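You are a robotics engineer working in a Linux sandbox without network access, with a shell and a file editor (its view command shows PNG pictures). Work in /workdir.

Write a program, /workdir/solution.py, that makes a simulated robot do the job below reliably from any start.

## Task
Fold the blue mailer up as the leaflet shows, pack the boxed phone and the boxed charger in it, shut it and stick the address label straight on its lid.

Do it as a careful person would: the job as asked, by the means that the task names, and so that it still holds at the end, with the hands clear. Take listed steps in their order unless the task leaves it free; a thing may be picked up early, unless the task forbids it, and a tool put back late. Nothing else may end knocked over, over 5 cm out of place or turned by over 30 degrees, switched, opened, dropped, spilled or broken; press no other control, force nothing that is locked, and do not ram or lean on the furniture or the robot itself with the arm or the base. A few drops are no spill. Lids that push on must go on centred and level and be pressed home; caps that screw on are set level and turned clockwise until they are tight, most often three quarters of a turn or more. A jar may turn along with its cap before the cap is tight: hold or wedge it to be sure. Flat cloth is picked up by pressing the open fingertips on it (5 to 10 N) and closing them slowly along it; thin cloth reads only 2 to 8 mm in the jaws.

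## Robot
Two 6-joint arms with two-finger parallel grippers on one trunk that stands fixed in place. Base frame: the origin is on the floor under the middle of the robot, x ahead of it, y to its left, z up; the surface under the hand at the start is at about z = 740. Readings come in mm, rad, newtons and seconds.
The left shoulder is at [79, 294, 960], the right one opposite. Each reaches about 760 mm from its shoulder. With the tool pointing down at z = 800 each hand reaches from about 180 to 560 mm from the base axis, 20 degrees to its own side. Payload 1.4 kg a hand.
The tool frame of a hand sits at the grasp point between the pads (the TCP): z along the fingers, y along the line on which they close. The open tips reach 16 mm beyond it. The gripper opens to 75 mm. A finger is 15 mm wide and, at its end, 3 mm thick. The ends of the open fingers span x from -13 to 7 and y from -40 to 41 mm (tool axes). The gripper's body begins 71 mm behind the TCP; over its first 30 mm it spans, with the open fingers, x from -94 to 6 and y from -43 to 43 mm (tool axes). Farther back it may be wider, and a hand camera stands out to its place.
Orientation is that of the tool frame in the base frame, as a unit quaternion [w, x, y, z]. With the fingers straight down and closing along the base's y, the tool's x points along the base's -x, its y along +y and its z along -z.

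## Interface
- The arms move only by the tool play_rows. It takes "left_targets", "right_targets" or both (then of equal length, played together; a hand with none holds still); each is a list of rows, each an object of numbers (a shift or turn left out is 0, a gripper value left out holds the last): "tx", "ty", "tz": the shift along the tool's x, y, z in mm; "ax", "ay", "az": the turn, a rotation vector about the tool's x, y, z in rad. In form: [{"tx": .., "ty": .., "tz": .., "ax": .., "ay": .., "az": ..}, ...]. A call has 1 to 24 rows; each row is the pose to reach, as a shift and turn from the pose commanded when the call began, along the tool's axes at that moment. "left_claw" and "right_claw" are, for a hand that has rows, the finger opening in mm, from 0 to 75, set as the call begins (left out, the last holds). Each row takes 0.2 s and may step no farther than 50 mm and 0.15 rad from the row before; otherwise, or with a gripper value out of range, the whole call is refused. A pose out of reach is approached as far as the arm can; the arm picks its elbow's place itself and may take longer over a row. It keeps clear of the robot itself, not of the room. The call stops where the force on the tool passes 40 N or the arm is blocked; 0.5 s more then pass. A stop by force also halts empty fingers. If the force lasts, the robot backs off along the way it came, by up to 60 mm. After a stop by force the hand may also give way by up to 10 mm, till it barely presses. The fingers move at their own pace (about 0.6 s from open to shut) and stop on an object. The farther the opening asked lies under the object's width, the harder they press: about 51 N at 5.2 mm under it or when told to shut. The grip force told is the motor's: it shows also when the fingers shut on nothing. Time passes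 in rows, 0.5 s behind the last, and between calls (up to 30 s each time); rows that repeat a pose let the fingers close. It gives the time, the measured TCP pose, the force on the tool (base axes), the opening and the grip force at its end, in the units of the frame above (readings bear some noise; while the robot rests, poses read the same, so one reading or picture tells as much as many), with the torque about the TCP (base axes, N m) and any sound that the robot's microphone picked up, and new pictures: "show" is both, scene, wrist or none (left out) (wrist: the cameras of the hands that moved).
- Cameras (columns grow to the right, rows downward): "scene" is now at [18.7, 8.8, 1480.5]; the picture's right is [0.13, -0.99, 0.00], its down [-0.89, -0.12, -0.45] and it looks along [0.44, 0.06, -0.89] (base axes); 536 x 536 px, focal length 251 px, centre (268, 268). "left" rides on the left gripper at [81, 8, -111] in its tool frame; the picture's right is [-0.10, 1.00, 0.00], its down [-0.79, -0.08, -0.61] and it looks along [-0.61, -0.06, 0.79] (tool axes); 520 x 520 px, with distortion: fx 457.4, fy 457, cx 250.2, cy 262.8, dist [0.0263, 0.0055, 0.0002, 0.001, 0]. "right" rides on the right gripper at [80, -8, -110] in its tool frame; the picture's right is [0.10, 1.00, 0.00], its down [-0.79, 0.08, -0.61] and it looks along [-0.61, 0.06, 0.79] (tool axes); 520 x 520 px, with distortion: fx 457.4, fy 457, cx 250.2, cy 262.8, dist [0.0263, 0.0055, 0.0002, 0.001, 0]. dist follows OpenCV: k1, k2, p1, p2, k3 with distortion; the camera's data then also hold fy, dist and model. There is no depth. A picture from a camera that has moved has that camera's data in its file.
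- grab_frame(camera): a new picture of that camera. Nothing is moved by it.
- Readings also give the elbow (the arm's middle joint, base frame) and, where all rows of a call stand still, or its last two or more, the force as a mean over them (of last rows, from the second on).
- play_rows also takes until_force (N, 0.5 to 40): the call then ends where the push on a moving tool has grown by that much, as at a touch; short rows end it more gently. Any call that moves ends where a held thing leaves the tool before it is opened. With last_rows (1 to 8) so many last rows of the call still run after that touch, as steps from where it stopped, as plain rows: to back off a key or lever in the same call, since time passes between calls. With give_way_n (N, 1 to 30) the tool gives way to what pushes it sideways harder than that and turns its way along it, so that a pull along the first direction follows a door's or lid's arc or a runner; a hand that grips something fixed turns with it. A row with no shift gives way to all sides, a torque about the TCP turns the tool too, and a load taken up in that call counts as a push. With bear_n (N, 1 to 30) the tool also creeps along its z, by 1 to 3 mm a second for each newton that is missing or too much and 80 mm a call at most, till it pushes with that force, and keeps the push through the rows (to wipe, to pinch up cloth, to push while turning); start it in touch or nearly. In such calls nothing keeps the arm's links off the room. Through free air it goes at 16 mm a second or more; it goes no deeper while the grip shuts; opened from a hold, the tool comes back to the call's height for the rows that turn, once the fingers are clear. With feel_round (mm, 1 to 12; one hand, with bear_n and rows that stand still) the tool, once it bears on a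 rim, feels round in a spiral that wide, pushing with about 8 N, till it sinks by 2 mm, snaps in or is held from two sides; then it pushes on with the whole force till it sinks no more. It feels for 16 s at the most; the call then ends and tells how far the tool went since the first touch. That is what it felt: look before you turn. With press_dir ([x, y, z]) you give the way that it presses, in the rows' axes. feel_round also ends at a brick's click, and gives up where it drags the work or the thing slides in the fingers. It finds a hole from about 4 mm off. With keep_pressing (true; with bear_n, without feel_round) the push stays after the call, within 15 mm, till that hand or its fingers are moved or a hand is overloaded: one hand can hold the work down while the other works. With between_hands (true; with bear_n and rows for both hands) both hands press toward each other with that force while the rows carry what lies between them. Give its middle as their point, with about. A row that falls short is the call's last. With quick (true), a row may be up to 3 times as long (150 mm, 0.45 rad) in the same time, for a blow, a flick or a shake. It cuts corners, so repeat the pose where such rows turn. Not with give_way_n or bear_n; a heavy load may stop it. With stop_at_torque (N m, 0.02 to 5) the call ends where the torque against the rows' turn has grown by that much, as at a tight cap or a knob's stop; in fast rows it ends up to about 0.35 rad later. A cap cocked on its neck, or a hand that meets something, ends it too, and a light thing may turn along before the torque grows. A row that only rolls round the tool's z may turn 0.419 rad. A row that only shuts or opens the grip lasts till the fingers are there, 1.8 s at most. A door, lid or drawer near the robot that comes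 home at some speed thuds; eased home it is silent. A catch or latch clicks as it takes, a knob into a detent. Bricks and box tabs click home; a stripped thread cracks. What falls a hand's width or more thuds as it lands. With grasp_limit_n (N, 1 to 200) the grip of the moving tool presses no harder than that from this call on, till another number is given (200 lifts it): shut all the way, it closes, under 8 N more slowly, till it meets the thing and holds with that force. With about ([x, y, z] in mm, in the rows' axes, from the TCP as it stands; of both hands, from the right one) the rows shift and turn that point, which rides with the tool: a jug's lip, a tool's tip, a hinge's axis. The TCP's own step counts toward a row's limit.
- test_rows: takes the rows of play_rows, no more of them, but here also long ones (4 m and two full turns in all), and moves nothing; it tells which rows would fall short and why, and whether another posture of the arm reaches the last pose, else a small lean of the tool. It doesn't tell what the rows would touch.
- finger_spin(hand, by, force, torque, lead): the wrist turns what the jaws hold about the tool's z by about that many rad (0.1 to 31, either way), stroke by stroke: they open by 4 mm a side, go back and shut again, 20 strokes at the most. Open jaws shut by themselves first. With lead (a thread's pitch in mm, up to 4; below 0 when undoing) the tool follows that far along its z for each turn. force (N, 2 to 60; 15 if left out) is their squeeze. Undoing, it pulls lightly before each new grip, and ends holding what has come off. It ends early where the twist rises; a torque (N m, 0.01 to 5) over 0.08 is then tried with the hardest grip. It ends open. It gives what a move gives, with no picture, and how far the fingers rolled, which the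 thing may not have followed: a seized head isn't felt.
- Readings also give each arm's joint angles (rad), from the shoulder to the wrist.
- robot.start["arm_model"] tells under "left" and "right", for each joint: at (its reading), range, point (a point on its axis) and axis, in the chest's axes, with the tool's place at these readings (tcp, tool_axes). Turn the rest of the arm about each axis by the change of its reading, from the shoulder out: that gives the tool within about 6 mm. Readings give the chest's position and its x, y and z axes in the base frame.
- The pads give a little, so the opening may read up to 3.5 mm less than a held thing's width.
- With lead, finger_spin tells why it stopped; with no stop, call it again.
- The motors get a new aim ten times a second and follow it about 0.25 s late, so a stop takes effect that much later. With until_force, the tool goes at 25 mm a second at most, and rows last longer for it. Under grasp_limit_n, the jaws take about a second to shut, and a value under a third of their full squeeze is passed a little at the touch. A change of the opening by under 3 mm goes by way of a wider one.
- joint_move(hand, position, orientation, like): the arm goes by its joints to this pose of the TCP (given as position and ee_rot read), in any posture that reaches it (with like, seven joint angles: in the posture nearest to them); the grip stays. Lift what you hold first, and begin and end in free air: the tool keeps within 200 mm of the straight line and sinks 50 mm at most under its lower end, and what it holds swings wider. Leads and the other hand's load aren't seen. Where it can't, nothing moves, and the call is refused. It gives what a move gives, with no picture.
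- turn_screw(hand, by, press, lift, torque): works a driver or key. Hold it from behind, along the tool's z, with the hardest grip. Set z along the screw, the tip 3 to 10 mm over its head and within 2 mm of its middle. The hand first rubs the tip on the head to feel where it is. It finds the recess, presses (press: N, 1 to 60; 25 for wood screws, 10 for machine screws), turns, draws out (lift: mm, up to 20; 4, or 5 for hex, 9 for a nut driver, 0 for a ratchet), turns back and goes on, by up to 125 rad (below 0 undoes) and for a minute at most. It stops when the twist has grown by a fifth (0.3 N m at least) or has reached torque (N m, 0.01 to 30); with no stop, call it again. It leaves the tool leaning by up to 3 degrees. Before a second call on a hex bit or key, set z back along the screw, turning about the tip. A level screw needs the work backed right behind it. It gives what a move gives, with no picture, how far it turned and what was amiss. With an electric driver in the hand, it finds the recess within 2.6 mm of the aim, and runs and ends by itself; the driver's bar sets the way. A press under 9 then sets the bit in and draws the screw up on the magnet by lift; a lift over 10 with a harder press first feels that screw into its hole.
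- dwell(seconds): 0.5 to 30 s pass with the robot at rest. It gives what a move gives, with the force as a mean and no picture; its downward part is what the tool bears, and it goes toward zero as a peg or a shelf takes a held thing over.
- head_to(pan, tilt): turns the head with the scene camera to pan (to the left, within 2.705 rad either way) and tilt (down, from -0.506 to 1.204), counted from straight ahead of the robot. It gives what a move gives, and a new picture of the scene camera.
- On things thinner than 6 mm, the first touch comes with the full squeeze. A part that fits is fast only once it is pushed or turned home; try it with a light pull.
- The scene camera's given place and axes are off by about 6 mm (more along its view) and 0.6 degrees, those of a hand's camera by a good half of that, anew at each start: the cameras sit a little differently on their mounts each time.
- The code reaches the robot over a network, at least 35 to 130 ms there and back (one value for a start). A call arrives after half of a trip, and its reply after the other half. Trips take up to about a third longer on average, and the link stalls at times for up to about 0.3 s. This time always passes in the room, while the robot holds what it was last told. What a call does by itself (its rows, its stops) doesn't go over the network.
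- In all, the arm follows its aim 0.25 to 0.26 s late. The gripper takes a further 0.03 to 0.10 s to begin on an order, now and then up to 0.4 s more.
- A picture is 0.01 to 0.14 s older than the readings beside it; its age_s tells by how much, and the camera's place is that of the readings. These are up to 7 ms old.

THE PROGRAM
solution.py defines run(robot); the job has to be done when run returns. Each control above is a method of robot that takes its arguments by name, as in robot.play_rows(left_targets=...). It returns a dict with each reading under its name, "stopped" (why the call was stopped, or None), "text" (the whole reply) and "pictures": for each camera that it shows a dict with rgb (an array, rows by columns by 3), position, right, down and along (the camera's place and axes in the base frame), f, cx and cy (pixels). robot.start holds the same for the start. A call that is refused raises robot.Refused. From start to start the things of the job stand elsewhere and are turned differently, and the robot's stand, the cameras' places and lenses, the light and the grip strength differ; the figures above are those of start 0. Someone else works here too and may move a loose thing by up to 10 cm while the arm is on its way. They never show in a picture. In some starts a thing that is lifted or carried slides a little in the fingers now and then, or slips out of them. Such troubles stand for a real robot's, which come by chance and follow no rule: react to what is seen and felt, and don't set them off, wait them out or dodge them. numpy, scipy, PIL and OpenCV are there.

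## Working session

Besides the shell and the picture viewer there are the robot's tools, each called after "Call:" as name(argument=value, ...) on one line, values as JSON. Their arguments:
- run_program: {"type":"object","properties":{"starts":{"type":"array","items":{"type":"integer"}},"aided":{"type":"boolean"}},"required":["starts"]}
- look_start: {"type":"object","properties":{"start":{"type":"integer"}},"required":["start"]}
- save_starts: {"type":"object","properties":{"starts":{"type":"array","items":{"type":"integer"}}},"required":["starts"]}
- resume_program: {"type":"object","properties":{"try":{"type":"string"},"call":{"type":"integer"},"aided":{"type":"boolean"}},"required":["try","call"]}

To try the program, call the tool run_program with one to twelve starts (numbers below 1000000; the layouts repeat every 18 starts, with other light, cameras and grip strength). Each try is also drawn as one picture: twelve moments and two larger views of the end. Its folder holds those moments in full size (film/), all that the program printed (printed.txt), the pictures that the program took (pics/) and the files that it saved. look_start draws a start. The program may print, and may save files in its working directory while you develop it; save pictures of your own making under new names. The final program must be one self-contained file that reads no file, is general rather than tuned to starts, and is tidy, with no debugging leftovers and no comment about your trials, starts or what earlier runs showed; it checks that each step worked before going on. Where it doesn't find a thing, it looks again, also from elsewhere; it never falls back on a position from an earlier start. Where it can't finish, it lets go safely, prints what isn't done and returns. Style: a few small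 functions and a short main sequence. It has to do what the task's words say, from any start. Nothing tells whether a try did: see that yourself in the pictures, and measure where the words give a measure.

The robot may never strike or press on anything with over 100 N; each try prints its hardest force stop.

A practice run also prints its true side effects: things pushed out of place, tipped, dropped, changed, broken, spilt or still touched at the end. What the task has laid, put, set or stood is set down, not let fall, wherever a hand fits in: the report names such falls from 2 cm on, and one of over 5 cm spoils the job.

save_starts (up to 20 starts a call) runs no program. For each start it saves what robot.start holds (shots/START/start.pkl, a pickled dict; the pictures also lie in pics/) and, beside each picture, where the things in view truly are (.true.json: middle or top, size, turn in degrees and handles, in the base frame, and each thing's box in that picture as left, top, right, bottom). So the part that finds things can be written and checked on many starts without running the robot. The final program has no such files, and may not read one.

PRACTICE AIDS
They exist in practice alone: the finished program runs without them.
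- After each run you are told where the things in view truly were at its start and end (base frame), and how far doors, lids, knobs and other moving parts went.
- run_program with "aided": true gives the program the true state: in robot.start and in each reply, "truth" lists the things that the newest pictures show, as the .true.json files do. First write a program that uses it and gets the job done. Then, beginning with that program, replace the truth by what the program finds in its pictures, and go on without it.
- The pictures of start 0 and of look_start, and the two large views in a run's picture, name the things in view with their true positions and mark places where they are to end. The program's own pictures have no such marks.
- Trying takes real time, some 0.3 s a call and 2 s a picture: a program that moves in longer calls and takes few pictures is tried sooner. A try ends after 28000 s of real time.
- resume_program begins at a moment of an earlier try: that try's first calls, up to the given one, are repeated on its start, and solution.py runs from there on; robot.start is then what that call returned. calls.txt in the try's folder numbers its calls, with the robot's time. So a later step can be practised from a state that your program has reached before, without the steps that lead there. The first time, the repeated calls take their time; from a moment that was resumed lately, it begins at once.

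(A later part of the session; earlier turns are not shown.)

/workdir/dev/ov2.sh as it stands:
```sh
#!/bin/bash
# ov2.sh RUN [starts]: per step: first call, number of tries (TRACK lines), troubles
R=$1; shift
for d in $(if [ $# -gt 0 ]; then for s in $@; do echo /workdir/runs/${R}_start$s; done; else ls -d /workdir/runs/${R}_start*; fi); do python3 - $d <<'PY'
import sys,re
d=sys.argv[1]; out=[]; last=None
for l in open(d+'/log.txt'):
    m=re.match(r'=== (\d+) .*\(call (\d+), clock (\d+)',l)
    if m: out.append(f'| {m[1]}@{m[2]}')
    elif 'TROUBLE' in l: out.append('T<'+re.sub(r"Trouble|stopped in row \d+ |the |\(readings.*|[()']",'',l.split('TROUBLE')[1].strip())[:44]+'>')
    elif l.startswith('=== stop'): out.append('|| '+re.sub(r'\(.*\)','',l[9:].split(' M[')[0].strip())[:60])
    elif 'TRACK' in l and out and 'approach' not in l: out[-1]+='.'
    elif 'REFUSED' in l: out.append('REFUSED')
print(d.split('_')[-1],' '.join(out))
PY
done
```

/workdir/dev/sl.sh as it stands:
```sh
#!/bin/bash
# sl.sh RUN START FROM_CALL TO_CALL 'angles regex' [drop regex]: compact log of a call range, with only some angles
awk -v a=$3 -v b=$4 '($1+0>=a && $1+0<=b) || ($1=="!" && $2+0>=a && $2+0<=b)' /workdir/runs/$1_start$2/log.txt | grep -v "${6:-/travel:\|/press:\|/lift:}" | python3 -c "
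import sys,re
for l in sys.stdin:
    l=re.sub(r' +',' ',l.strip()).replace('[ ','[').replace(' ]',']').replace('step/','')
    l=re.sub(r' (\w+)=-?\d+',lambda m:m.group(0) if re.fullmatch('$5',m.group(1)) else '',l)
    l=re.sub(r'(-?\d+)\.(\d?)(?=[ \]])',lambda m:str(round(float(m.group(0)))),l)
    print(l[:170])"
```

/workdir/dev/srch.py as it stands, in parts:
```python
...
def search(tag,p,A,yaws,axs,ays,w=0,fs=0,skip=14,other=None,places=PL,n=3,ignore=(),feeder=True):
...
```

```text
truly, at the end (base frame, mm): blue mailer middle [387.0, 25.0, 741.0], turned -89.0 degrees; boxed phone middle [402.0, -365.0, 749.0], turned 33.0 degrees; blue mailer inside top [391.0, 26.0, 743.0], turned -89.0 degrees; boxed charger middle [501.0, -314.0, 750.0], turned -18.0 degrees; address label middle [353.0, 388.0, 815.0], turned -109.0 degrees; blue mailer left lid wing middle [460.0, 132.0, 852.0], turned to 5.6 degrees (shut 90.0, open 0.0); blue mailer right lid wing middle [464.0, -77.0, 852.0], turned to 9.8 degrees (shut 90.0, open 0.0); blue mailer left inner wall middle [383.0, 206.0, 775.0], turned to 45.5 degrees (shut 90.0, open 0.0); blue mailer tuck flap middle [484.0, 28.0, 927.0], turned to -1.2 degrees (shut 90.0, open 0.0); blue mailer right back ear middle [426.0, -68.0, 776.0], turned to 79.2 degrees (shut 90.0, open 0.0); blue mailer left back ear middle [423.0, 126.0, 775.0], turned to 64.6 degrees (shut 90.0, open 0.0); blue mailer right front ear middle [360.0, -68.0, 772.0], turned to 84.0 degrees (shut 90.0, open 0.0); blue mailer right inner wall middle [392.0, -168.0, 742.0], turned to -0.0 degrees (shut 90.0, open 0.0); blue mailer left wall top middle [383.0, 185.0, 750.0], turned to 0.2 degrees (shut 90.0, open 0.0); blue mailer right wall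 top middle [391.0, -134.0, 742.0], turned to -0.0 degrees (shut 90.0, open 0.0); blue mailer lid middle [465.0, 27.0, 851.0], turned to 0.0 degrees (shut 90.0, open 0.0)
truly, parts that move: blue mailer right front ear turns from 90 (shut) to 0 (open) degrees: -0 at the start, -36.8 to 163.7 on the way, 84 at the end; blue mailer right wall top turns from 90 (shut) to 0 (open) degrees: -0 at the start, -0.5 to 0.2 on the way, -0 at the end; blue mailer right outer wall turns from 90 (shut) to 0 (open) degrees: -0 at the start, -0.8 to 0.9 on the way, 0 at the end; blue mailer front wall turns from 90 (shut) to 0 (open) degrees: 0 at the start, 0 to 151.9 on the way, 89.1 at the end; blue mailer right inner wall turns from 90 (shut) to 0 (open) degrees: -0 at the start, -0.1 to 0.4 on the way, -0 at the end; blue mailer left inner wall turns from 90 (shut) to 0 (open) degrees: -0 at the start, -0 to 59.3 on the way, 45.5 at the end; blue mailer right back ear turns from 90 (shut) to 0 (open) degrees: 0 at the start, -27.1 to 154.6 on the way, 79.2 at the end; blue mailer left wall top turns from 90 (shut) to 0 (open) degrees: -0 at the start, -1.3 to 13.8 on the way, 0.2 at the end
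fold the left wall FAILED Trouble('it does not work') 849 M[387 25 1.0] rfe=84 F=89 li=46 rbe=79 lfe=80 B=77 lo=7 rw=10 lbe=65 lw=6

start 27: the program ran to its end; ended at 909 s after 443 calls; force stops 2, the hardest at 49 N; side effects: none; picture: runs/092_start27/film.png
truly, at the start (base frame, mm): blue mailer middle [317.0, 37.0, 741.0], turned -120.0 degrees; boxed phone middle [257.0, -281.0, 749.0], turned -20.0 degrees; blue mailer inside top [320.0, 35.0, 743.0], turned -120.0 degrees; boxed charger middle [465.0, -353.0, 750.0], turned 142.0 degrees; address label middle [405.0, 331.0, 815.0], turned -70.0 degrees; blue mailer right lid wing middle [406.0, -136.0, 741.0], turned to 0.0 degrees (shut 90.0, open 0.0); blue mailer front wall middle [245.0, 79.0, 741.0], turned to 0.0 degrees (shut 90.0, open 0.0); blue mailer right back ear middle [330.0, -101.0, 741.0], turned to 0.0 degrees (shut 90.0, open 0.0); blue mailer right inner wall middle [219.0, -130.0, 741.0], turned to -0.0 degrees (shut 90.0, open 0.0); blue mailer right wall top middle [236.0, -101.0, 741.0], turned to -0.0 degrees (shut 90.0, open 0.0); blue mailer right front ear middle [189.0, -19.0, 741.0], turned to -0.0 degrees (shut 90.0, open 0.0); blue mailer right outer wall middle [254.0, -71.0, 741.0], turned to -0.0 degrees (shut 90.0, open 0.0); blue mailer left front ear middle [303.0, 176.0, 741.0], turned to -0.0 degrees (shut 90.0, open 0.0); blue mailer back wall middle [388.0, -5.0, 741.0], turned to -0.0 degrees (shut 90.0, open 0.0); blue mailer left outer wall middle [379.0, 145.0, 741.0], turned to -0.0 degrees (shut 90.0, open 0.0); blue mailer lid middle [459.0, -46.0, 741.0], turned to -0.0 degrees (shut 90.0, open 0.0)
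truly, at the end (base frame, mm): blue mailer middle [386.0, -16.0, 741.0], turned -87.0 degrees; boxed phone middle [266.0, -370.0, 749.0], turned -20.0 degrees; blue mailer inside top [390.0, -16.0, 743.0], turned -87.0 degrees; boxed charger middle [438.0, -321.0, 750.0], turned 143.0 degrees; address label middle [405.0, 331.0, 815.0], turned -70.0 degrees; blue mailer right lid wing middle [471.0, -116.0, 851.0], turned to 12.4 degrees (shut 90.0, open 0.0); blue mailer tuck flap middle [493.0, -10.0, 924.0], turned to -1.4 degrees (shut 90.0, open 0.0); blue mailer right back ear middle [448.0, -125.0, 772.0], turned to 10.7 degrees (shut 90.0, open 0.0); blue mailer lid middle [470.0, -12.0, 850.0], turned to -0.5 degrees (shut 90.0, open 0.0); blue mailer left lid wing middle [465.0, 93.0, 850.0], turned to 0.0 degrees (shut 90.0, open 0.0); blue mailer right front ear middle [357.0, -111.0, 775.0], turned to 81.7 degrees (shut 90.0, open 0.0); blue mailer right wall top middle [395.0, -176.0, 742.0], turned to 0.5 degrees (shut 90.0, open 0.0); blue mailer right outer wall middle [393.0, -141.0, 742.0], turned to 0.0 degrees (shut 90.0, open 0.0); blue mailer right inner wall middle [396.0, -210.0, 742.0], turned to 0.2 degrees (shut 90.0, open 0.0); blue mailer back wall middle [447.0, -13.0, 772.0], turned to 73.6 degrees (shut 90.0, open 0.0); blue mailer left back ear middle [443.0, 99.0, 769.0], turned to -7.4 degrees (shut 90.0, open 0.0)
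truly, parts that move: blue mailer right lid wing turns from 90 (shut) to 0 (open) degrees: 0 at the start, 0 to 31.3 on the way, 12.4 at the end; blue mailer front wall turns from 90 (shut) to 0 (open) degrees: 0 at the start, 0 to 147.3 on the way, 81.6 at the end; blue mailer right back ear turns from 90 (shut) to 0 (open) degrees: 0 at the start, -25.7 to 35.2 on the way, 10.7 at the end; blue mailer right inner wall turns from 90 (shut) to 0 (open) degrees: -0 at the start, -0 to 0.4 on the way, 0.2 at the end; blue mailer right wall top turns from 90 (shut) to 0 (open) degrees: -0 at the start, -0.4 to 0.5 on the way, 0.5 at the end; blue mailer right front ear turns from 90 (shut) to 0 (open) degrees: -0 at the start, -21.8 to 159.5 on the way, 81.7 at the end; blue mailer right outer wall turns from 90 (shut) to 0 (open) degrees: -0 at the start, -0.7 to 1.5 on the way, 0 at the end; blue mailer left front ear turns from 90 (shut) to 0 (open) degrees: -0 at the start, -21.8 to 164.2 on the way, 84.3 at the end
fold the right back ear FAILED Trouble('the hands cannot get clear, or a thing is lost') 443 M[386 -16 3.0] rw=12 F=82 rbe=11 rfe=82 lfe=84 B=74 lbe=-7

start 28: the program ran to its end; ended at 1553 s after 761 calls; force stops 1, the hardest at 40 N; side effects: none; picture: runs/092_start28/film.png
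truly, at the start (base frame, mm): blue mailer middle [416.0, 26.0, 741.0], turned -72.0 degrees; boxed phone middle [413.0, -379.0, 749.0], turned -5.0 degrees; blue mailer inside top [420.0, 27.0, 743.0], turned -72.0 degrees; boxed charger middle [514.0, -248.0, 750.0], turned -82.0 degrees; address label middle [425.0, 374.0, 815.0], turned -102.0 degrees; blue mailer left front ear middle [303.0, 107.0, 741.0], turned to -0.0 degrees (shut 90.0, open 0.0); blue mailer left outer wall middle [377.0, 144.0, 741.0], turned to -0.0 degrees (shut 90.0, open 0.0); blue mailer front wall middle [337.0, 0.0, 741.0], turned to 0.0 degrees (shut 90.0, open 0.0); blue mailer left wall top middle [366.0, 177.0, 741.0], turned to -0.0 degrees (shut 90.0, open 0.0); blue mailer left inner wall middle [355.0, 210.0, 741.0], turned to -0.0 degrees (shut 90.0, open 0.0); blue mailer left back ear middle [458.0, 158.0, 741.0], turned to 0.0 degrees (shut 90.0, open 0.0); blue mailer back wall middle [495.0, 52.0, 741.0], turned to -0.0 degrees (shut 90.0, open 0.0); blue mailer right front ear middle [374.0, -107.0, 741.0], turned to -0.0 degrees (shut 90.0, open 0.0); blue mailer right outer wall middle [455.0, -93.0, 741.0], turned to -0.0 degrees (shut 90.0, open 0.0); blue mailer left lid wing middle [539.0, 177.0, 741.0], turned to 0.0 degrees (shut 90.0, open 0.0); blue mailer lid middle [572.0, 77.0, 741.0], turned to -0.0 degrees (shut 90.0, open 0.0)
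truly, at the end (base frame, mm): blue mailer middle [375.0, 2.0, 741.0], turned -83.0 degrees; boxed phone middle [413.0, -379.0, 749.0], turned -5.0 degrees; blue mailer inside top [379.0, 2.0, 743.0], turned -83.0 degrees; boxed charger middle [511.0, -281.0, 750.0], turned -82.0 degrees; address label middle [425.0, 374.0, 815.0], turned -102.0 degrees; blue mailer left lid wing middle [432.0, 114.0, 853.0], turned to 8.4 degrees (shut 90.0, open 0.0); blue mailer right lid wing middle [459.0, -94.0, 853.0], turned to 1.1 degrees (shut 90.0, open 0.0); blue mailer tuck flap middle [462.0, 12.0, 929.0], turned to -1.2 degrees (shut 90.0, open 0.0); blue mailer left inner wall middle [354.0, 186.0, 767.0], turned to 39.5 degrees (shut 90.0, open 0.0); blue mailer left back ear middle [400.0, 100.0, 775.0], turned to 76.8 degrees (shut 90.0, open 0.0); blue mailer lid middle [447.0, 10.0, 853.0], turned to -0.3 degrees (shut 90.0, open 0.0); blue mailer right front ear middle [352.0, -96.0, 775.0], turned to 77.3 degrees (shut 90.0, open 0.0); blue mailer right back ear middle [420.0, -86.0, 775.0], turned to 83.5 degrees (shut 90.0, open 0.0); blue mailer left wall top middle [357.0, 160.0, 746.0], turned to 0.1 degrees (shut 90.0, open 0.0); blue mailer left front ear middle [331.0, 90.0, 775.0], turned to 84.0 degrees (shut 90.0, open 0.0); blue mailer right inner wall middle [397.0, -191.0, 742.0], turned to -0.0 degrees (shut 90.0, open 0.0)
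truly, parts that move: blue mailer left front ear turns from 90 (shut) to 0 (open) degrees: -0 at the start, -24.3 to 162.3 on the way, 84 at the end; blue mailer left outer wall turns from 90 (shut) to 0 (open) degrees: -0 at the start, -0.2 to 19.5 on the way, 3.9 at the end; blue mailer front wall turns from 90 (shut) to 0 (open) degrees: 0 at the start, 0 to 148.2 on the way, 81.4 at the end; blue mailer left wall top turns from 90 (shut) to 0 (open) degrees: -0 at the start, -1.6 to 13.1 on the way, 0.1 at the end; blue mailer left inner wall turns from 90 (shut) to 0 (open) degrees: -0 at the start, -0.7 to 58.8 on the way, 39.5 at the end; blue mailer left back ear turns from 90 (shut) to 0 (open) degrees: 0 at the start, -26.5 to 163.1 on the way, 76.8 at the end; blue mailer back wall turns from 90 (shut) to 0 (open) degrees: -0 at the start, -0.8 to 147.8 on the way, 79.6 at the end; blue mailer right front ear turns from 90 (shut) to 0 (open) degrees: -0 at the start, -24.3 to 152.2 on the way, 77.3 at the end
fold the left wall FAILED Trouble('it does not work') 761 M[375 2 7.0] lfe=84 lo=4 F=81 li=40 lbe=77 B=80 rfe=77 lw=8 rbe=84

start 31: the program ran to its end; ended at 1269 s after 622 calls; force stops 0; side effects: none; picture: runs/092_start31/film.png
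truly, at the start (base frame, mm): blue mailer middle [410.0, 77.0, 741.0], turned -100.0 degrees; boxed phone middle [329.0, -210.0, 749.0], turned 108.0 degrees; blue mailer inside top [414.0, 76.0, 743.0], turned -100.0 degrees; boxed charger middle [478.0, -219.0, 750.0], turned -45.0 degrees; address label middle [366.0, 457.0, 815.0], turned -85.0 degrees; blue mailer right wall top middle [382.0, -81.0, 741.0], turned to -0.0 degrees (shut 90.0, open 0.0); blue mailer right front ear middle [310.0, -20.0, 741.0], turned to -0.0 degrees (shut 90.0, open 0.0); blue mailer right inner wall middle [376.0, -114.0, 741.0], turned to -0.0 degrees (shut 90.0, open 0.0); blue mailer right outer wall middle [388.0, -46.0, 741.0], turned to -0.0 degrees (shut 90.0, open 0.0); blue mailer right back ear middle [471.0, -48.0, 741.0], turned to 0.0 degrees (shut 90.0, open 0.0); blue mailer front wall middle [328.0, 91.0, 741.0], turned to 0.0 degrees (shut 90.0, open 0.0); blue mailer left front ear middle [349.0, 202.0, 741.0], turned to -0.0 degrees (shut 90.0, open 0.0); blue mailer back wall middle [492.0, 62.0, 741.0], turned to -0.0 degrees (shut 90.0, open 0.0); blue mailer left outer wall middle [431.0, 200.0, 741.0], turned to -0.0 degrees (shut 90.0, open 0.0); blue mailer right lid wing middle [554.0, -55.0, 741.0], turned to 0.0 degrees (shut 90.0, open 0.0); blue mailer left wall top middle [437.0, 234.0, 741.0], turned to -0.0 degrees (shut 90.0, open 0.0)
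truly, at the end (base frame, mm): blue mailer middle [368.0, 38.0, 741.0], turned -91.0 degrees; boxed phone middle [330.0, -300.0, 749.0], turned 108.0 degrees; blue mailer inside top [372.0, 38.0, 743.0], turned -91.0 degrees; boxed charger middle [479.0, -253.0, 750.0], turned -45.0 degrees; address label middle [366.0, 457.0, 815.0], turned -85.0 degrees; blue mailer left lid wing middle [434.0, 142.0, 854.0], turned to 3.6 degrees (shut 90.0, open 0.0); blue mailer right lid wing middle [430.0, -68.0, 854.0], turned to 6.6 degrees (shut 90.0, open 0.0); blue mailer left inner wall middle [370.0, 221.0, 771.0], turned to 42.3 degrees (shut 90.0, open 0.0); blue mailer tuck flap middle [445.0, 37.0, 930.0], turned to -1.1 degrees (shut 90.0, open 0.0); blue mailer left back ear middle [402.0, 132.0, 774.0], turned to 79.1 degrees (shut 90.0, open 0.0); blue mailer right back ear middle [400.0, -55.0, 774.0], turned to 82.5 degrees (shut 90.0, open 0.0); blue mailer left wall top middle [370.0, 197.0, 748.0], turned to 0.4 degrees (shut 90.0, open 0.0); blue mailer left front ear middle [336.0, 130.0, 774.0], turned to 84.1 degrees (shut 90.0, open 0.0); blue mailer lid middle [434.0, 37.0, 854.0], turned to -0.2 degrees (shut 90.0, open 0.0); blue mailer right front ear middle [333.0, -55.0, 774.0], turned to 81.3 degrees (shut 90.0, open 0.0); blue mailer right inner wall middle [365.0, -156.0, 742.0], turned to 0.1 degrees (shut 90.0, open 0.0)
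truly, parts that move: blue mailer right wall top turns from 90 (shut) to 0 (open) degrees: -0 at the start, -0.4 to 0.2 on the way, -0.1 at the end; blue mailer right front ear turns from 90 (shut) to 0 (open) degrees: -0 at the start, -20.4 to 159.3 on the way, 81.3 at the end; blue mailer right inner wall turns from 90 (shut) to 0 (open) degrees: -0 at the start, -0 to 0.4 on the way, 0.1 at the end; blue mailer right outer wall turns from 90 (shut) to 0 (open) degrees: -0 at the start, -0.8 to 0.8 on the way, 0 at the end; blue mailer right back ear turns from 90 (shut) to 0 (open) degrees: 0 at the start, -26.4 to 161.1 on the way, 82.5 at the end; blue mailer front wall turns from 90 (shut) to 0 (open) degrees: 0 at the start, 0 to 146.7 on the way, 82.3 at the end; blue mailer left front ear turns from 90 (shut) to 0 (open) degrees: -0 at the start, -20.4 to 163.8 on the way, 84.1 at the end; blue mailer back wall turns from 90 (shut) to 0 (open) degrees: -0 at the start, -0.4 to 148 on the way, 82.6 at the end
fold the left wall FAILED Trouble('it does not work') 622 M[368 38 -1.0] rfe=81 rbe=82 F=82 lfe=84 B=83 lo=6 rw=7 li=42 lbe=79 lw=4

start 33: the program ran to its end; ended at 577 s after 296 calls; force stops 1, the hardest at 40 N; side effects: none; picture: runs/092_start33/film.png
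truly, at the start (base frame, mm): blue mailer middle [295.0, 89.0, 741.0], turned -53.0 degrees; boxed phone middle [254.0, -272.0, 749.0], turned 104.0 degrees; blue mailer inside top [299.0, 92.0, 743.0], turned -53.0 degrees; boxed charger middle [449.0, -210.0, 750.0], turned -104.0 degrees; address label middle [293.0, 396.0, 815.0], turned -57.0 degrees; blue mailer left back ear middle [293.0, 228.0, 741.0], turned to 0.0 degrees (shut 90.0, open 0.0); blue mailer right front ear middle [298.0, -50.0, 741.0], turned to -0.0 degrees (shut 90.0, open 0.0); blue mailer left lid wing middle [364.0, 272.0, 741.0], turned to 0.0 degrees (shut 90.0, open 0.0); blue mailer right wall top middle [391.0, -39.0, 741.0], turned to -0.0 degrees (shut 90.0, open 0.0); blue mailer right inner wall middle [412.0, -66.0, 741.0], turned to -0.0 degrees (shut 90.0, open 0.0); blue mailer right outer wall middle [370.0, -11.0, 741.0], turned to -0.0 degrees (shut 90.0, open 0.0); blue mailer back wall middle [362.0, 139.0, 741.0], turned to -0.0 degrees (shut 90.0, open 0.0); blue mailer lid middle [427.0, 188.0, 741.0], turned to -0.0 degrees (shut 90.0, open 0.0); blue mailer left outer wall middle [220.0, 189.0, 741.0], turned to -0.0 degrees (shut 90.0, open 0.0); blue mailer left wall top middle [200.0, 217.0, 741.0], turned to -0.0 degrees (shut 90.0, open 0.0); blue mailer left inner wall middle [179.0, 244.0, 741.0], turned to -0.0 degrees (shut 90.0, open 0.0)
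truly, at the end (base frame, mm): blue mailer middle [316.0, 40.0, 742.0], turned -90.0 degrees; boxed phone middle [254.0, -272.0, 749.0], turned 104.0 degrees; blue mailer inside top [320.0, 40.0, 743.0], turned -90.0 degrees; boxed charger middle [485.0, -178.0, 750.0], turned -104.0 degrees; address label middle [293.0, 396.0, 815.0], turned -57.0 degrees; blue mailer left inner wall middle [314.0, 234.0, 742.0], turned to 0.4 degrees (shut 90.0, open 0.0); blue mailer left wall top middle [315.0, 200.0, 742.0], turned to 0.2 degrees (shut 90.0, open 0.0); blue mailer right inner wall middle [317.0, -154.0, 742.0], turned to -0.1 degrees (shut 90.0, open 0.0); blue mailer right wall top middle [317.0, -120.0, 742.0], turned to -0.1 degrees (shut 90.0, open 0.0); blue mailer left outer wall middle [315.0, 165.0, 742.0], turned to 0.4 degrees (shut 90.0, open 0.0); blue mailer right outer wall middle [316.0, -85.0, 742.0], turned to 0.1 degrees (shut 90.0, open 0.0); blue mailer left back ear middle [396.0, 153.0, 742.0], turned to 0.2 degrees (shut 90.0, open 0.0); blue mailer right back ear middle [398.0, -72.0, 742.0], turned to 0.0 degrees (shut 90.0, open 0.0); label feeder middle [329.0, 419.0, 777.0], turned -57.0 degrees; blue mailer left front ear middle [233.0, 152.0, 742.0], turned to 0.0 degrees (shut 90.0, open 0.0); blue mailer right front ear middle [235.0, -73.0, 742.0], turned to 0.0 degrees (shut 90.0, open 0.0)
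truly, parts that move: blue mailer left back ear turns from 90 (shut) to 0 (open) degrees: 0 at the start, 0 to 0.2 on the way, 0.2 at the end; blue mailer right front ear turns from 90 (shut) to 0 (open) degrees: -0 at the start, -0 to -0 on the way, 0 at the end; blue mailer left lid wing turns from 90 (shut) to 0 (open) degrees: 0 at the start, 0 to 0 on the way, 0 at the end; blue mailer right wall top turns from 90 (shut) to 0 (open) degrees: -0 at the start, -0.1 to -0 on the way, -0.1 at the end; blue mailer right inner wall turns from 90 (shut) to 0 (open) degrees: -0 at the start, -0.1 to -0 on the way, -0.1 at the end; blue mailer right outer wall turns from 90 (shut) to 0 (open) degrees: -0 at the start, -0 to 0.3 on the way, 0.1 at the end; blue mailer back wall turns from 90 (shut) to 0 (open) degrees: -0 at the start, -0 to -0 on the way, 0 at the end; blue mailer lid turns from 90 (shut) to 0 (open) degrees: -0 at the start, -0 to -0 on the way, 0 at the end
start the front wall FAILED Trouble('it does not work') 296 M[316 40 0.0]

start 34: the program ran to its end; ended at 1487 s after 740 calls; force stops 0; side effects: none; picture: runs/092_start34/film.png
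truly, at the start (base frame, mm): blue mailer middle [413.0, 56.0, 741.0], turned -54.0 degrees; boxed phone middle [326.0, -315.0, 749.0], turned -23.0 degrees; blue mailer inside top [416.0, 59.0, 743.0], turned -54.0 degrees; boxed charger middle [474.0, -217.0, 750.0], turned 163.0 degrees; address label middle [451.0, 334.0, 815.0], turned -66.0 degrees; blue mailer right front ear middle [413.0, -83.0, 741.0], turned to -0.0 degrees (shut 90.0, open 0.0); blue mailer front wall middle [346.0, 8.0, 741.0], turned to 0.0 degrees (shut 90.0, open 0.0); blue mailer right outer wall middle [487.0, -45.0, 741.0], turned to -0.0 degrees (shut 90.0, open 0.0); blue mailer right wall top middle [507.0, -73.0, 741.0], turned to -0.0 degrees (shut 90.0, open 0.0); blue mailer right inner wall middle [527.0, -100.0, 741.0], turned to -0.0 degrees (shut 90.0, open 0.0); blue mailer left front ear middle [281.0, 99.0, 741.0], turned to -0.0 degrees (shut 90.0, open 0.0); label feeder middle [490.0, 352.0, 777.0], turned -66.0 degrees; blue mailer right back ear middle [545.0, 14.0, 741.0], turned to 0.0 degrees (shut 90.0, open 0.0); blue mailer left inner wall middle [299.0, 213.0, 741.0], turned to -0.0 degrees (shut 90.0, open 0.0); blue mailer back wall middle [480.0, 105.0, 741.0], turned to -0.0 degrees (shut 90.0, open 0.0); blue mailer left outer wall middle [339.0, 157.0, 741.0], turned to -0.0 degrees (shut 90.0, open 0.0)
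truly, at the end (base frame, mm): blue mailer middle [358.0, -24.0, 741.0], turned -89.0 degrees; boxed phone middle [320.0, -395.0, 749.0], turned -26.0 degrees; blue mailer inside top [362.0, -24.0, 743.0], turned -89.0 degrees; boxed charger middle [498.0, -284.0, 750.0], turned 163.0 degrees; address label middle [451.0, 334.0, 815.0], turned -66.0 degrees; blue mailer left lid wing middle [425.0, 82.0, 853.0], turned to 10.5 degrees (shut 90.0, open 0.0); blue mailer right lid wing middle [430.0, -128.0, 853.0], turned to 4.6 degrees (shut 90.0, open 0.0); blue mailer tuck flap middle [446.0, -23.0, 929.0], turned to -1.3 degrees (shut 90.0, open 0.0); blue mailer left inner wall middle [356.0, 160.0, 770.0], turned to 40.4 degrees (shut 90.0, open 0.0); blue mailer right back ear middle [394.0, -117.0, 775.0], turned to 79.7 degrees (shut 90.0, open 0.0); blue mailer left back ear middle [392.0, 71.0, 775.0], turned to 78.1 degrees (shut 90.0, open 0.0); blue mailer right front ear middle [326.0, -119.0, 774.0], turned to 78.0 degrees (shut 90.0, open 0.0); blue mailer lid middle [430.0, -23.0, 852.0], turned to -0.5 degrees (shut 90.0, open 0.0); blue mailer right inner wall middle [360.0, -217.0, 742.0], turned to 0.1 degrees (shut 90.0, open 0.0); blue mailer left front ear middle [324.0, 68.0, 774.0], turned to 83.5 degrees (shut 90.0, open 0.0); blue mailer left wall top middle [356.0, 136.0, 747.0], turned to 2.2 degrees (shut 90.0, open 0.0)
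truly, parts that move: blue mailer right front ear turns from 90 (shut) to 0 (open) degrees: -0 at the start, -21.1 to 154.2 on the way, 78 at the end; blue mailer front wall turns from 90 (shut) to 0 (open) degrees: 0 at the start, 0 to 147 on the way, 82.6 at the end; blue mailer right outer wall turns from 90 (shut) to 0 (open) degrees: -0 at the start, -1.7 to 1.5 on the way, 0 at the end; blue mailer right wall top turns from 90 (shut) to 0 (open) degrees: -0 at the start, -0.3 to 0.3 on the way, -0.1 at the end; blue mailer right inner wall turns from 90 (shut) to 0 (open) degrees: -0 at the start, -0.1 to 0.9 on the way, 0.1 at the end; blue mailer left front ear turns from 90 (shut) to 0 (open) degrees: -0 at the start, -21.1 to 162.2 on the way, 83.5 at the end; blue mailer right back ear turns from 90 (shut) to 0 (open) degrees: 0 at the start, -26 to 155.6 on the way, 79.7 at the end; blue mailer left inner wall turns from 90 (shut) to 0 (open) degrees: -0 at the start, -0.2 to 44.6 on the way, 40.4 at the end
fold the left wall FAILED Trouble('it does not work') 740 M[358 -24 1.0] rfe=78 F=83 lfe=84 rbe=80 li=40 B=80 lo=4 lt=2 lbe=78 lw=10 rw=5

start 35: the program ran to its end; ended at 1333 s after 654 calls; force stops 2, the hardest at 40 N; side effects: none; picture: runs/092_start35/film.png
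truly, at the start (base frame, mm): blue mailer middle [362.0, 111.0, 741.0], turned -106.0 degrees; boxed phone middle [363.0, -242.0, 749.0], turned -59.0 degrees; blue mailer inside top [366.0, 110.0, 743.0], turned -106.0 degrees; boxed charger middle [548.0, -146.0, 750.0], turned 154.0 degrees; address label middle [393.0, 434.0, 815.0], turned -82.0 degrees; blue mailer left front ear middle [316.0, 242.0, 741.0], turned to -0.0 degrees (shut 90.0, open 0.0); blue mailer left outer wall middle [398.0, 231.0, 741.0], turned to -0.0 degrees (shut 90.0, open 0.0); blue mailer front wall middle [283.0, 134.0, 741.0], turned to 0.0 degrees (shut 90.0, open 0.0); blue mailer left wall top middle [408.0, 264.0, 741.0], turned to -0.0 degrees (shut 90.0, open 0.0); blue mailer left back ear middle [472.0, 196.0, 741.0], turned to 0.0 degrees (shut 90.0, open 0.0); blue mailer back wall middle [442.0, 87.0, 741.0], turned to -0.0 degrees (shut 90.0, open 0.0); blue mailer left inner wall middle [417.0, 297.0, 741.0], turned to -0.0 degrees (shut 90.0, open 0.0); blue mailer right inner wall middle [308.0, -75.0, 741.0], turned to -0.0 degrees (shut 90.0, open 0.0); blue mailer right wall top middle [317.0, -43.0, 741.0], turned to -0.0 degrees (shut 90.0, open 0.0); blue mailer right front ear middle [252.0, 26.0, 741.0], turned to -0.0 degrees (shut 90.0, open 0.0); blue mailer right outer wall middle [327.0, -9.0, 741.0], turned to -0.0 degrees (shut 90.0, open 0.0)
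truly, at the end (base frame, mm): blue mailer middle [364.0, 41.0, 741.0], turned -89.0 degrees; boxed phone middle [364.0, -299.0, 749.0], turned -60.0 degrees; blue mailer inside top [368.0, 41.0, 743.0], turned -89.0 degrees; boxed charger middle [514.0, -219.0, 750.0], turned 163.0 degrees; address label middle [393.0, 434.0, 815.0], turned -82.0 degrees; blue mailer left lid wing middle [428.0, 146.0, 854.0], turned to 5.4 degrees (shut 90.0, open 0.0); blue mailer right lid wing middle [430.0, -63.0, 854.0], turned to 6.9 degrees (shut 90.0, open 0.0); blue mailer left inner wall middle [362.0, 219.0, 779.0], turned to 47.7 degrees (shut 90.0, open 0.0); blue mailer tuck flap middle [443.0, 42.0, 930.0], turned to -1.3 degrees (shut 90.0, open 0.0); blue mailer left back ear middle [397.0, 135.0, 774.0], turned to 80.6 degrees (shut 90.0, open 0.0); blue mailer left wall top middle [363.0, 200.0, 752.0], turned to 0.2 degrees (shut 90.0, open 0.0); blue mailer right back ear middle [399.0, -52.0, 774.0], turned to 82.5 degrees (shut 90.0, open 0.0); blue mailer lid middle [432.0, 41.0, 853.0], turned to 0.1 degrees (shut 90.0, open 0.0); blue mailer left front ear middle [330.0, 131.0, 774.0], turned to 87.4 degrees (shut 90.0, open 0.0); blue mailer right front ear middle [332.0, -53.0, 774.0], turned to 81.5 degrees (shut 90.0, open 0.0); blue mailer right inner wall middle [367.0, -153.0, 742.0], turned to 0.1 degrees (shut 90.0, open 0.0)
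truly, parts that move: blue mailer left front ear turns from 90 (shut) to 0 (open) degrees: -0 at the start, -19.8 to 169.1 on the way, 87.4 at the end; blue mailer left outer wall turns from 90 (shut) to 0 (open) degrees: -0 at the start, -0 to 24 on the way, 9.4 at the end; blue mailer front wall turns from 90 (shut) to 0 (open) degrees: 0 at the start, 0 to 146.4 on the way, 82 at the end; blue mailer left wall top turns from 90 (shut) to 0 (open) degrees: -0 at the start, -1 to 12.6 on the way, 0.2 at the end; blue mailer left back ear turns from 90 (shut) to 0 (open) degrees: 0 at the start, -30.8 to 161 on the way, 80.6 at the end; blue mailer back wall turns from 90 (shut) to 0 (open) degrees: -0 at the start, -0.5 to 149 on the way, 81.9 at the end; blue mailer left inner wall turns from 90 (shut) to 0 (open) degrees: -0 at the start, -0.1 to 57.7 on the way, 47.7 at the end; blue mailer right inner wall turns from 90 (shut) to 0 (open) degrees: -0 at the start, -0 to 0.5 on the way, 0.1 at the end
fold the left wall FAILED Trouble('it does not work') 654 M[364 41 1.0] lfe=87 lo=9 F=82 lbe=81 B=82 li=48 rfe=82 rbe=82 rw=7 lw=5
```

```bash
cd /workdir; bash dev/ov2.sh 092; N=$(grep -o "=== 9 .*call [0-9]*" runs/092_start31/log.txt | grep -o "[0-9]*$"); bash dev/sl.sh 092 31 $N $((N+62)) 'lo|lt|li'
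```

```text
start18 | 0@60........... | 1@147.. | 2@172. | 3@189. | 4@202. | 5@224.. | 6@252.. | 7@281. | 8@305.. | 9@335.... T<it does not work> || fold the left wall FAILED Trouble
start19 | 0@59........... | 1@159.. | 2@184. | 3@201. | 4@215. | 5@237.. | 6@268.. | 7@299. | 8@327.. | 9@357.... T<it does not work> || fold the left wall FAILED Trouble
start20 | 0@60................... | 1@242.. | 2@267. | 3@284. | 4@302. | 5@328.. | 6@364.. | 7@396. | 8@422.. | 9@455.... T<it does not work> || fold the left wall FAILED Trouble
start23 | 0@59.......... | 1@174.. | 2@204. | 3@221....... | 4@290.. | 5@322.. | 6@351.. | 7@379. | 8@403.. | 9@431.... T<it does not work> || fold the left wall FAILED Trouble
start24 | 0@60........... T<it does not work> || start the front wall FAILED Trouble
start25 | 0@62............ | 1@153.. | 2@178. | 3@195. | 4@208....... | 5@287.......... | 6@399....... | 7@484. | 8@512.. | 9@543........ T<it does not work> || fold the left wall FAILED Trouble
start27 | 0@61............ | 1@179.. | 2@204..... | 3@250. | 4@262. | 5@284.. | 6@312.. | 7@341 T<right hand: arm was blocked; commanded pose >.. T<right hand: arm was blocked; commanded pose >.. T<right hand: force on tool passed its limit a>.. T<right hand: arm was blocked; commanded pose > T<right hand: arm was blocked; commanded pose > T<right hand: arm was blocked; commanded pose > T<right hand: arm was blocked; commanded pose > T<hands cannot get clear, or a thing is lost> T<right hand: arm was blocked; commanded pose > || fold the right back ear FAILED Trouble
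start28 | 0@60................... | 1@218.. | 2@242. | 3@258. | 4@272. | 5@294....... | 6@389.. | 7@419. | 8@443.. | 9@476.... T<it does not work> || fold the left wall FAILED Trouble
start31 | 0@59.......... | 1@162.. | 2@187. | 3@203. | 4@216. | 5@238.. | 6@265.. | 7@293. | 8@317.. | 9@345.... T<it does not work> || fold the left wall FAILED Trouble
start33 | 0@62............................ T<it does not work> || start the front wall FAILED Trouble
start34 | 0@60.......... | 1@166.. | 2@199........ | 3@299. | 4@312. | 5@334.. | 6@368.. | 7@400. | 8@423.. | 9@456.... T<it does not work> || fold the left wall FAILED Trouble
start35 | 0@59............ | 1@178.. | 2@203. | 3@220.. | 4@246. | 5@268.. | 6@298.. | 7@326. | 8@350.. | 9@381.... T<it does not work> || fold the left wall FAILED Trouble
345 TRACK ['s', 'l'] err [0 -1 0] B:83/83 lo:-4/0 lbe:79/82 Tk:2/-1 (1.8s)
348 fold_side/right_wall:1232 l [53 122 120] e[-1 0 -2] w0 g42 r3 | M[367 38 0]
349 fold_side/right_wall:1233 l [72 163 137] e[0 1 0] w0 g42 r4 | M[367 38 0]
352 fold_side/right_wall:1232 l [-66 61 49] e[-2 1 1] w0 g42 r10 | M[367 38 0]
353 fold_side/right_wall:1233 l [-83 102 63] e[-1 2 0] w0 g42 r4 | M[367 38 0]
357 fold_side/start_side:1251 l [-29 222 7] e[-2 1 -1] w30 g0 r4 | M[367 38 0]
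358 fold_side/start_side:1252 l [-28 208 3] e[0 -1 1] w31 g4 r11 | M[367 38 0]
359 fold_side/start_side:1253 l [-28 186 52] e[0 2 0] w30 g2 r7 | M[367 38 0] lt=13 li=39
360 fold_side/start_side:1255 l [-28 202 68] e[0 4 0] w30 g0 r3 | M[367 38 0] li=14
363 fold_side/raise_side:1279 l [-14 234 4] e[2 -1 0] w0 g42 r4 | M[367 38 0] li=14
364 fold_side/raise_side:1280 l [-11 227 7] e[5 2 3] w0 g41 r7 | M[367 38 0] li=14
365 fold_side/raise_side:1281 l [-12 181 83] e[4 -7 3] w0 g42 r8 | M[367 38 0] lo=21 lt=13 li=38
366 fold_side/raise_side:1282 l [-18 85 86] e[-2 -10 0] w0 g42 r5 | M[367 38 0] lo=5 li=42
367 fold_side/roll_side:1287 l [-17 95 85] e[-1 -10 2] w20 g0 r4 | M[367 38 0] lo=5 li=42
368 fold_side/roll_side:1289 l [-18 100 82] e[-2 -9 2] w40 g0 r3 | M[367 38 0] lo=5 li=42
369 fold_side/roll_side:1290 l [-47 109 41] e[-31 14 -22] w40 g1 r5 | M[367 38 0] lo=5 li=42
370 fold_side/roll_side:1291 l [-26 94 22] e[-10 6 -8] w40 g0 r5 | M[367 38 0] lo=5 li=42
371 fold_side:1308 l [-23 84 23] e[-3 0 -3] w24 g0 r6 | M[367 38 0] lo=5 li=42
372 fold_side/seat_wall:1317 l [-30 91 18] e[-1 1 -3] w22 g0 r6 | M[367 38 0] lo=5 li=42
373 fold_side/seat_wall:1318 l [-24 89 35] e[5 -1 5] w7 g0 r3 | M[367 38 0] lo=5 li=42
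374 fold_side/seat_wall:1324 l [-24 88 35] e[5 -2 5] w14 g0 r4 | M[367 38 0] lo=5 li=42
375 fold_side/seat_wall:1325 l [-24 90 35] e[5 0 5] w3 g25 r4 | M[367 38 0] lo=5 li=42
376 fold_side/seat_wall:1327 l [-13 93 16] e[16 3 -8] w3 g15 r22 | M[367 38 0] lo=5 li=42
377 fold_side/seat_wall:1328 l [-12 92 17] e[1 0 2] w3 g14 r6 | M[367 38 0] lo=5 li=42
378 fold_side/seat_wall:1324 l [-28 90 31] e[0 0 1] w14 g0 r2 | M[367 38 0] lo=5 li=42
379 fold_side/seat_wall:1325 l [-29 91 31] e[0 1 1] w2 g18 r1 | M[367 38 0] lo=5 li=42
380 fold_side/seat_wall:1327 l [-21 93 15] e[8 3 -9] w3 g15 r21 | M[367 38 0] lo=5 li=42
381 fold_side/seat_wall:1328 l [-21 92 16] e[0 -1 1] w2 g14 r7 | M[367 38 0] lo=5 li=42
382 fold_side/seat_wall:1324 l [-30 93 30] e[-1 3 0] w14 g0 r3 | M[367 38 0] lo=5 li=42
383 fold_side/seat_wall:1325 l [-27 91 32] e[2 1 2] w2 g23 r1 | M[367 38 0] lo=5 li=42
384 fold_side/seat_wall:1327 l [-20 92 22] e[9 2 -2] w3 g20 r27 | M[367 38 0] lo=5 li=42
385 fold_side/seat_wall:1328 l [-19 92 23] e[0 -1 2] w3 g19 r7 | M[367 38 0] lo=5 li=42
386 fold_side/seat_wall:1324 l [-29 91 29] e[0 1 -1] w13 g0 r1 | M[367 38 0] lo=5 li=42
387 fold_side/seat_wall:1325 l [-29 91 29] e[0 1 -1] w2 g16 r2 | M[367 38 0] lo=5 li=42
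388 fold_side/seat_wall:1327 l [-22 92 17] e[7 2 -7] w3 g18 r24 | M[367 38 0] lo=5 li=42
389 fold_side/seat_wall:1328 l [-22 91 18] e[0 -2 1] w3 g17 r7 | M[367 38 0] lo=5 li=42
390 fold_side/seat_wall:1324 l [-28 91 31] e[1 1 1] w14 g0 r1 | M[367 38 0] lo=5 li=42
391 fold_side/seat_wall:1325 l [-28 91 30] e[1 1 0] w2 g23 r1 | M[367 38 0] lo=5 li=42
392 fold_side/seat_wall:1327 l [-21 92 21] e[8 2 -3] w3 g19 r26 | M[367 38 0] lo=5 li=42
393 fold_side/seat_wall:1328 l [-21 92 23] e[1 0 2] w2 g19 r6 | M[367 38 0] lo=5 li=42
394 fold_side/seat_wall:1324 l [-30 92 29] e[-1 2 -1] w13 g0 r3 | M[367 38 0] lo=5 li=42
395 fold_side/seat_wall:1325 l [-29 91 31] e[0 1 1] w3 g18 r1 | M[367 38 0] lo=5 li=42
396 fold_side/seat_wall:1327 l [-21 92 15] e[8 2 -9] w3 g15 r21 | M[367 38 0] lo=5 li=42
397 fold_side/seat_wall:1328 l [-20 91 16] e[0 -1 1] w2 g14 r7 | M[368 38 0] lo=5 li=42
398 fold_side/seat_wall:1324 l [-29 92 31] e[0 2 1] w14 g0 r3 | M[368 38 0] lo=5 li=42
399 fold_side/seat_wall:1325 l [-30 91 33] e[0 1 3] w3 g18 r3 | M[368 38 0] lo=5 li=42
400 fold_side/seat_wall:1327 l [-22 92 22] e[7 2 -2] w3 g19 r26 | M[368 38 0] lo=5 li=42
401 fold_side/seat_wall:1328 l [-21 92 23] e[0 -1 2] w2 g18 r6 | M[368 38 0] lo=5 li=42
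402 fold_side/seat_wall:1324 l [-29 92 29] e[0 2 -1] w14 g0 r3 | M[368 38 0] lo=5 li=42
403 fold_side/seat_wall:1325 l [-29 91 30] e[0 1 0] w2 g23 r2 | M[368 38 0] lo=5 li=42
404 fold_side/seat_wall:1327 l [-22 92 21] e[7 2 -3] w2 g20 r27 | M[368 38 0] lo=5 li=42
405 fold_side/seat_wall:1328 l [-21 91 22] e[0 -1 2] w2 g20 r6 | M[368 38 0] lo=5 li=42
406 fold_side/seat_wall:1324 l [-29 92 31] e[0 2 1] w15 g0 r3 | M[368 38 0] lo=5 li=42
407 fold_side/seat_wall:1325 l [-29 91 31] e[0 1 1] w2 g24 r1 | M[368 38 0] lo=5 li=42
```

```bash
cd /workdir; grep -A4 "^RAISE" runs/090_start2/solution.py | cut -c1-170; grep -A32 "^def start_side" runs/090_start2/solution.py | grep -v '"""' | head -18; for s in 2 4 0 7 10 13; do grep "raise_side\|start_side" runs/090_start$s/log.txt | grep -v travel | python3 -c "
import sys,re
for l in sys.stdin:
    a=re.findall(r'\b([lr][oti]=-?\d+)',l); h=l.split()[2]; a=[x for x in a if x[0]==h]
    if a and 'raise' in l: print(l.split()[0],re.sub(r'\.\d','',re.search(r'\[.*?\]',l)[0]).replace('  ',' '),*a,end=' | ')
print()" | cut -c1-700; done
```

```text
def start_side(hand):
    def edge(angle, inward=0, up=0):
        lean, under = lookup(angle, ((0, 15, 0), (10, 20, 0), (20, 30, 1), (32, 30, 4), (44, 30, 12), (56, 30, 16)))
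        R = tilt(0, 0, lean)
        return at(round_crease([-27, 93.2, 0], Y, angle, 130) + under * R[:, 2], R, 15), round_crease(NIL, Y, angle, -inward, -up)

    T = edge(0)[0]
    for push in (10.5, 11, 9, 12):
        hand.travel(shift(T, 0, 12, 25), 30)
        hand.go(shift(T, 0, 12, 6), step=12, settle=1)
        hand.go((shift(T, 0, 12, -1), -4 * Z), (T, [0, -3, -4]), (T, [0, -push, -4]), (T, [0, -push, -1]), step=4)
        hand.go(edge(3, push, .8), edge(10, push - 2, 1.2), edge(20, 6, 1.2), step=5)
        if (hand.pose - hand.goal)[1, 3] > -13:
            hand.go(edge(32, 5, 1.2), edge(44, 4, 1.2), edge(56, 3, 1.2), step=8)
            hand.go(edge(44, 1, .5), edge(32, 1, .5), edge(22, 1, .3), edge(12), shift(edge(12)[0], y=16), step=12)
            return
        hand.go(edge(20), step=15)
    raise Trouble('the side does not come off the table')
413 [-20 231  1] lt=8 li=2 | 414 [-21. 225  1] lt=8 li=2 | 415 [-18 180.  76] lo=20 lt=33 li=17 | 416 [-17 87 101] lo=82 lt=26 li=11 | 461 [ -16 -233  4] rt=7 | 462 [ -12 -225  4] rt=5 | 463 [ -14 -182  82] ri=14 rt=33 ro=20 | 464 [-15 -87 106] ri=10 rt=35 ro=77 | 
378 [-14 234  3] lt=6 | 379 [-14 226  4] lt=6 | 380 [-16. 182 81] lo=19 lt=34 li=14 | 381 [-13 86 107] lo=78 lt=33 li=10 | 430 [ -16 -234  3] ri=-2 rt=10 | 431 [ -13 -225.   3] ri=-2 rt=8 | 432 [ -15 -182  80] ri=13 rt=35 ro=19 | 433 [-14 -87 105] ri=8 rt=37 ro=19 | 

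429 [-14 234  4] lt=5 li=-2 | 430 [-15 224  3. ] lt=4 li=-2 | 431 [-17 184 79] lo=14 lt=39 li=14 | 432 [-15.  88 105] lo=74 lt=40 li=8 | 
368 [-16 234  3] lt=8 | 369 [-15 225  4] lt=8 | 370 [-15. 182 80] lo=20 lt=32 li=14 | 371 [-15 87 106] lo=78 lt=32 li=9 | 
433 [-17 234  3] lt=8 | 434 [-17 225  5] lt=8 | 435 [-17 182 80] lo=16 lt=40 li=14 | 436 [-15 87 104] lo=77 lt=37 li=9 | 
```

```bash
cd /workdir; grep -B7 -A34 "^def side_path" runs/090_start2/solution.py | grep -v '"""' | grep -v "^$" | cut -c1-160 | head -44
```

```text
(no output)
```

```bash
cd /workdir; bash dev/sl.sh 092 24 88 125 'F' '/travel:' | cut -c1-110 | head -34; echo; grep -c . runs/092_start33/log.txt; grep "pry_front" runs/092_start33/log.txt | head -14 | sed -E 's/ +/ /g' | cut -c1-120; grep "TRACK" runs/092_start33/log.txt | cut -c1-70 | sed -n 1,12p
```

```text
89 pry_front/press:533 l [-79 44 6] e[2 -1 0] w75 g0 r6 | M[363 57 2]
90 pry_front/press:534 l [-83 44 2] e[-2 -1 1] w74 g0 r20 | M[363 57 2]
91 pry_front:1092 l [-89 43 1] e[-7 -2 0] w60 g6 r18 | M[362 57 2]
92 pry_front:1093 l [-85 43 10] e[3 0 0] w58 g0 r14 | M[361 57 2]
93 pry_front:1096 l [-74 43 15] e[7 0 -5] w43 g0 r15 | M[360 57 2]
94 pry_front:1097 l [-78 44 20] e[-1 0 2] w48 g0 r6 | M[360 56 2]
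95 pry_front:1098 l [-93 44 85] e[-3 1 0] w70 g0 r6 | M[359 57 2]
99 TRACK ['s', 'l', 'r'] err [2 0 0] F:-2/0 Lid:4/-0 (1.1s)
103 TRACK ['s', 'l'] err [1 -1 0] B:-3/-0 Lid:4/-0 ro:-3/0 (0.5s)
105 pry_front/press:533 l [-82 44 7] e[0 -1 0] w75 g0 r4 | M[359 57 2]
106 pry_front/press:534 l [-85 43 2] e[-4 -2 2] w74 g0 r19 | M[359 57 2]
107 pry_front:1092 l [-90 43 1] e[-7 -2 0] w59 g3 r19 | M[357 57 2]
108 pry_front:1093 l [-87 43 10] e[2 0 0] w58 g0 r16 | M[357 57 2]
109 pry_front:1096 l [-75 44 15] e[7 1 -5] w42 g0 r14 | M[357 57 2]
110 pry_front:1097 l [-77 43 21] e[2 0 2] w48 g0 r6 | M[357 57 2]
111 pry_front:1098 l [-93 43 84] e[-1 0 -1] w69 g0 r8 | M[357 58 2]
115 TRACK ['s', 'l', 'r'] err [1 0 0] F:-2/0 Lid:4/-0 (1.5s)
119 TRACK ['s', 'l'] err [1 -1 0] lfe:-3/0 B:-4/-0 Lid:4/-0 ro:-4/0 (0.5s)
121 pry_front/press:533 l [-83 47 5] e[-1 2 -1] w74 g0 r4 | M[357 58 2]
122 pry_front/press:534 l [-85 45 2] e[-3 0 2] w74 g0 r20 | M[357 58 2]
123 pry_front:1092 l [-89 45 1] e[-7 0 0] w59 g5 r19 | M[355 58 2]
124 pry_front:1093 l [-86 45 10] e[2 0 0] w58 g0 r16 | M[355 58 2]
125 pry_front:1096 l [-74 46 15] e[8 0 -5] w43 g0 r13 | M[354 58 2]

231
138 pry_front/press:533 l [-81.4 45.8 5.1] e[ 0.1 0.8 -1.6] w75 g0 r6 | M[317 42 0.0] 
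139 pry_front/press:534 l [-82.2 47.8 2.8] e[-0.7 2.8 2.1] w75 g0 r19 | M[317 42 0.0] 
140 step/pry_front:1092 l [-76. 47.6 1.7] e[6.5 2.6 0.7] w58 g0 r18 | M[315 42 0.4] 
141 step/pry_front:1093 l [-74.8 46. 9.5] e[ 0.4 -1.7 -0.5] w58 g0 r16 | M[315 42 0.4] 
142 step/pry_front:1096 l [-63.8 45.9 13.7] e[ 6.4 -0.1 -6.4] w42 g0 r14 | M[314 41 0.0] 
143 step/pry_front:1097 l [-66.3 45.2 18.3] e[-0.2 -0.8 0.1] w48 g0 r2 | M[314 41 0.2] 
144 step/pry_front:1098 l [-79.6 46.3 83.8] e[-0. 0.3 -1.2] w70 g0 r9 | M[315 41 0.2] 
206 pry_front/press:533 l [-81.7 46.5 5.7] e[-0.2 1.5 -1. ] w75 g0 r6 | M[317 39 0.4] 
207 pry_front/press:534 l [-82.8 47.8 2.7] e[-1.3 2.8 2. ] w75 g0 r21 | M[317 39 0.4] 
208 step/pry_front:1092 l [-76.6 47.5 1.6] e[5.9 2.5 0.5] w57 g0 r17 | M[316 39 0.6] 
209 step/pry_front:1093 l [-74.7 46.5 9.1] e[ 1. -1.1 -0.8] w57 g0 r16 | M[316 39 0.6] 
210 step/pry_front:1096 l [-64. 46.2 13.8] e[ 6.2 -0.1 -6.1] w42 g0 r14 | M[314 39 0.6] 
211 step/pry_front:1097 l [-67.2 46.9 18.8] e[-0.7 0.5 0.6] w48 g0 r2 | M[315 38 0.6] 
212 step/pry_front:1098 l [-80.2 46. 84.5] e[-0.4 -0.3 -0.5] w69 g0 r5 | M[315 39 0.6] 
 62   TRACK ['s', 'l', 'r'] err [2.3 0.8 -0.5]  (0.6s)
 66   TRACK ['s', 'l'] err [2.8 0.8 0.0]  (0.4s)
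 70   TRACK ['s', 'r'] err [1.1 0.6 -0.2]  (0.5s)
 85   TRACK ['s', 'l', 'r'] err [2.5 0.4 -0.5]  (1.1s)
 89   TRACK ['s', 'l'] err [2.3 0.9 -0.3] lw:3/0 (0.5s)
 93   TRACK ['s', 'r'] err [1.2 -0.2 -0.4] F:3/0 (0.5s)
109   TRACK ['s', 'l', 'r'] err [1.8 0.7 -0.3]  (0.4s)
113   TRACK ['s', 'l'] err [0.9 1.1 -0.7] lw:4/0 (0.5s)
116   TRACK ['s', 'r'] err [0.6 0.1 -0.2]  (0.5s)
132   TRACK ['s', 'l', 'r'] err [2.3 0.3 -0.4]  (0.7s)
136   TRACK ['s', 'l'] err [2.4 0.9 -0.3]  (0.5s)
148   TRACK ['s', 'l', 'r'] err [2.1 0.1 -0.3] F:-1/0 (1.6s)
```

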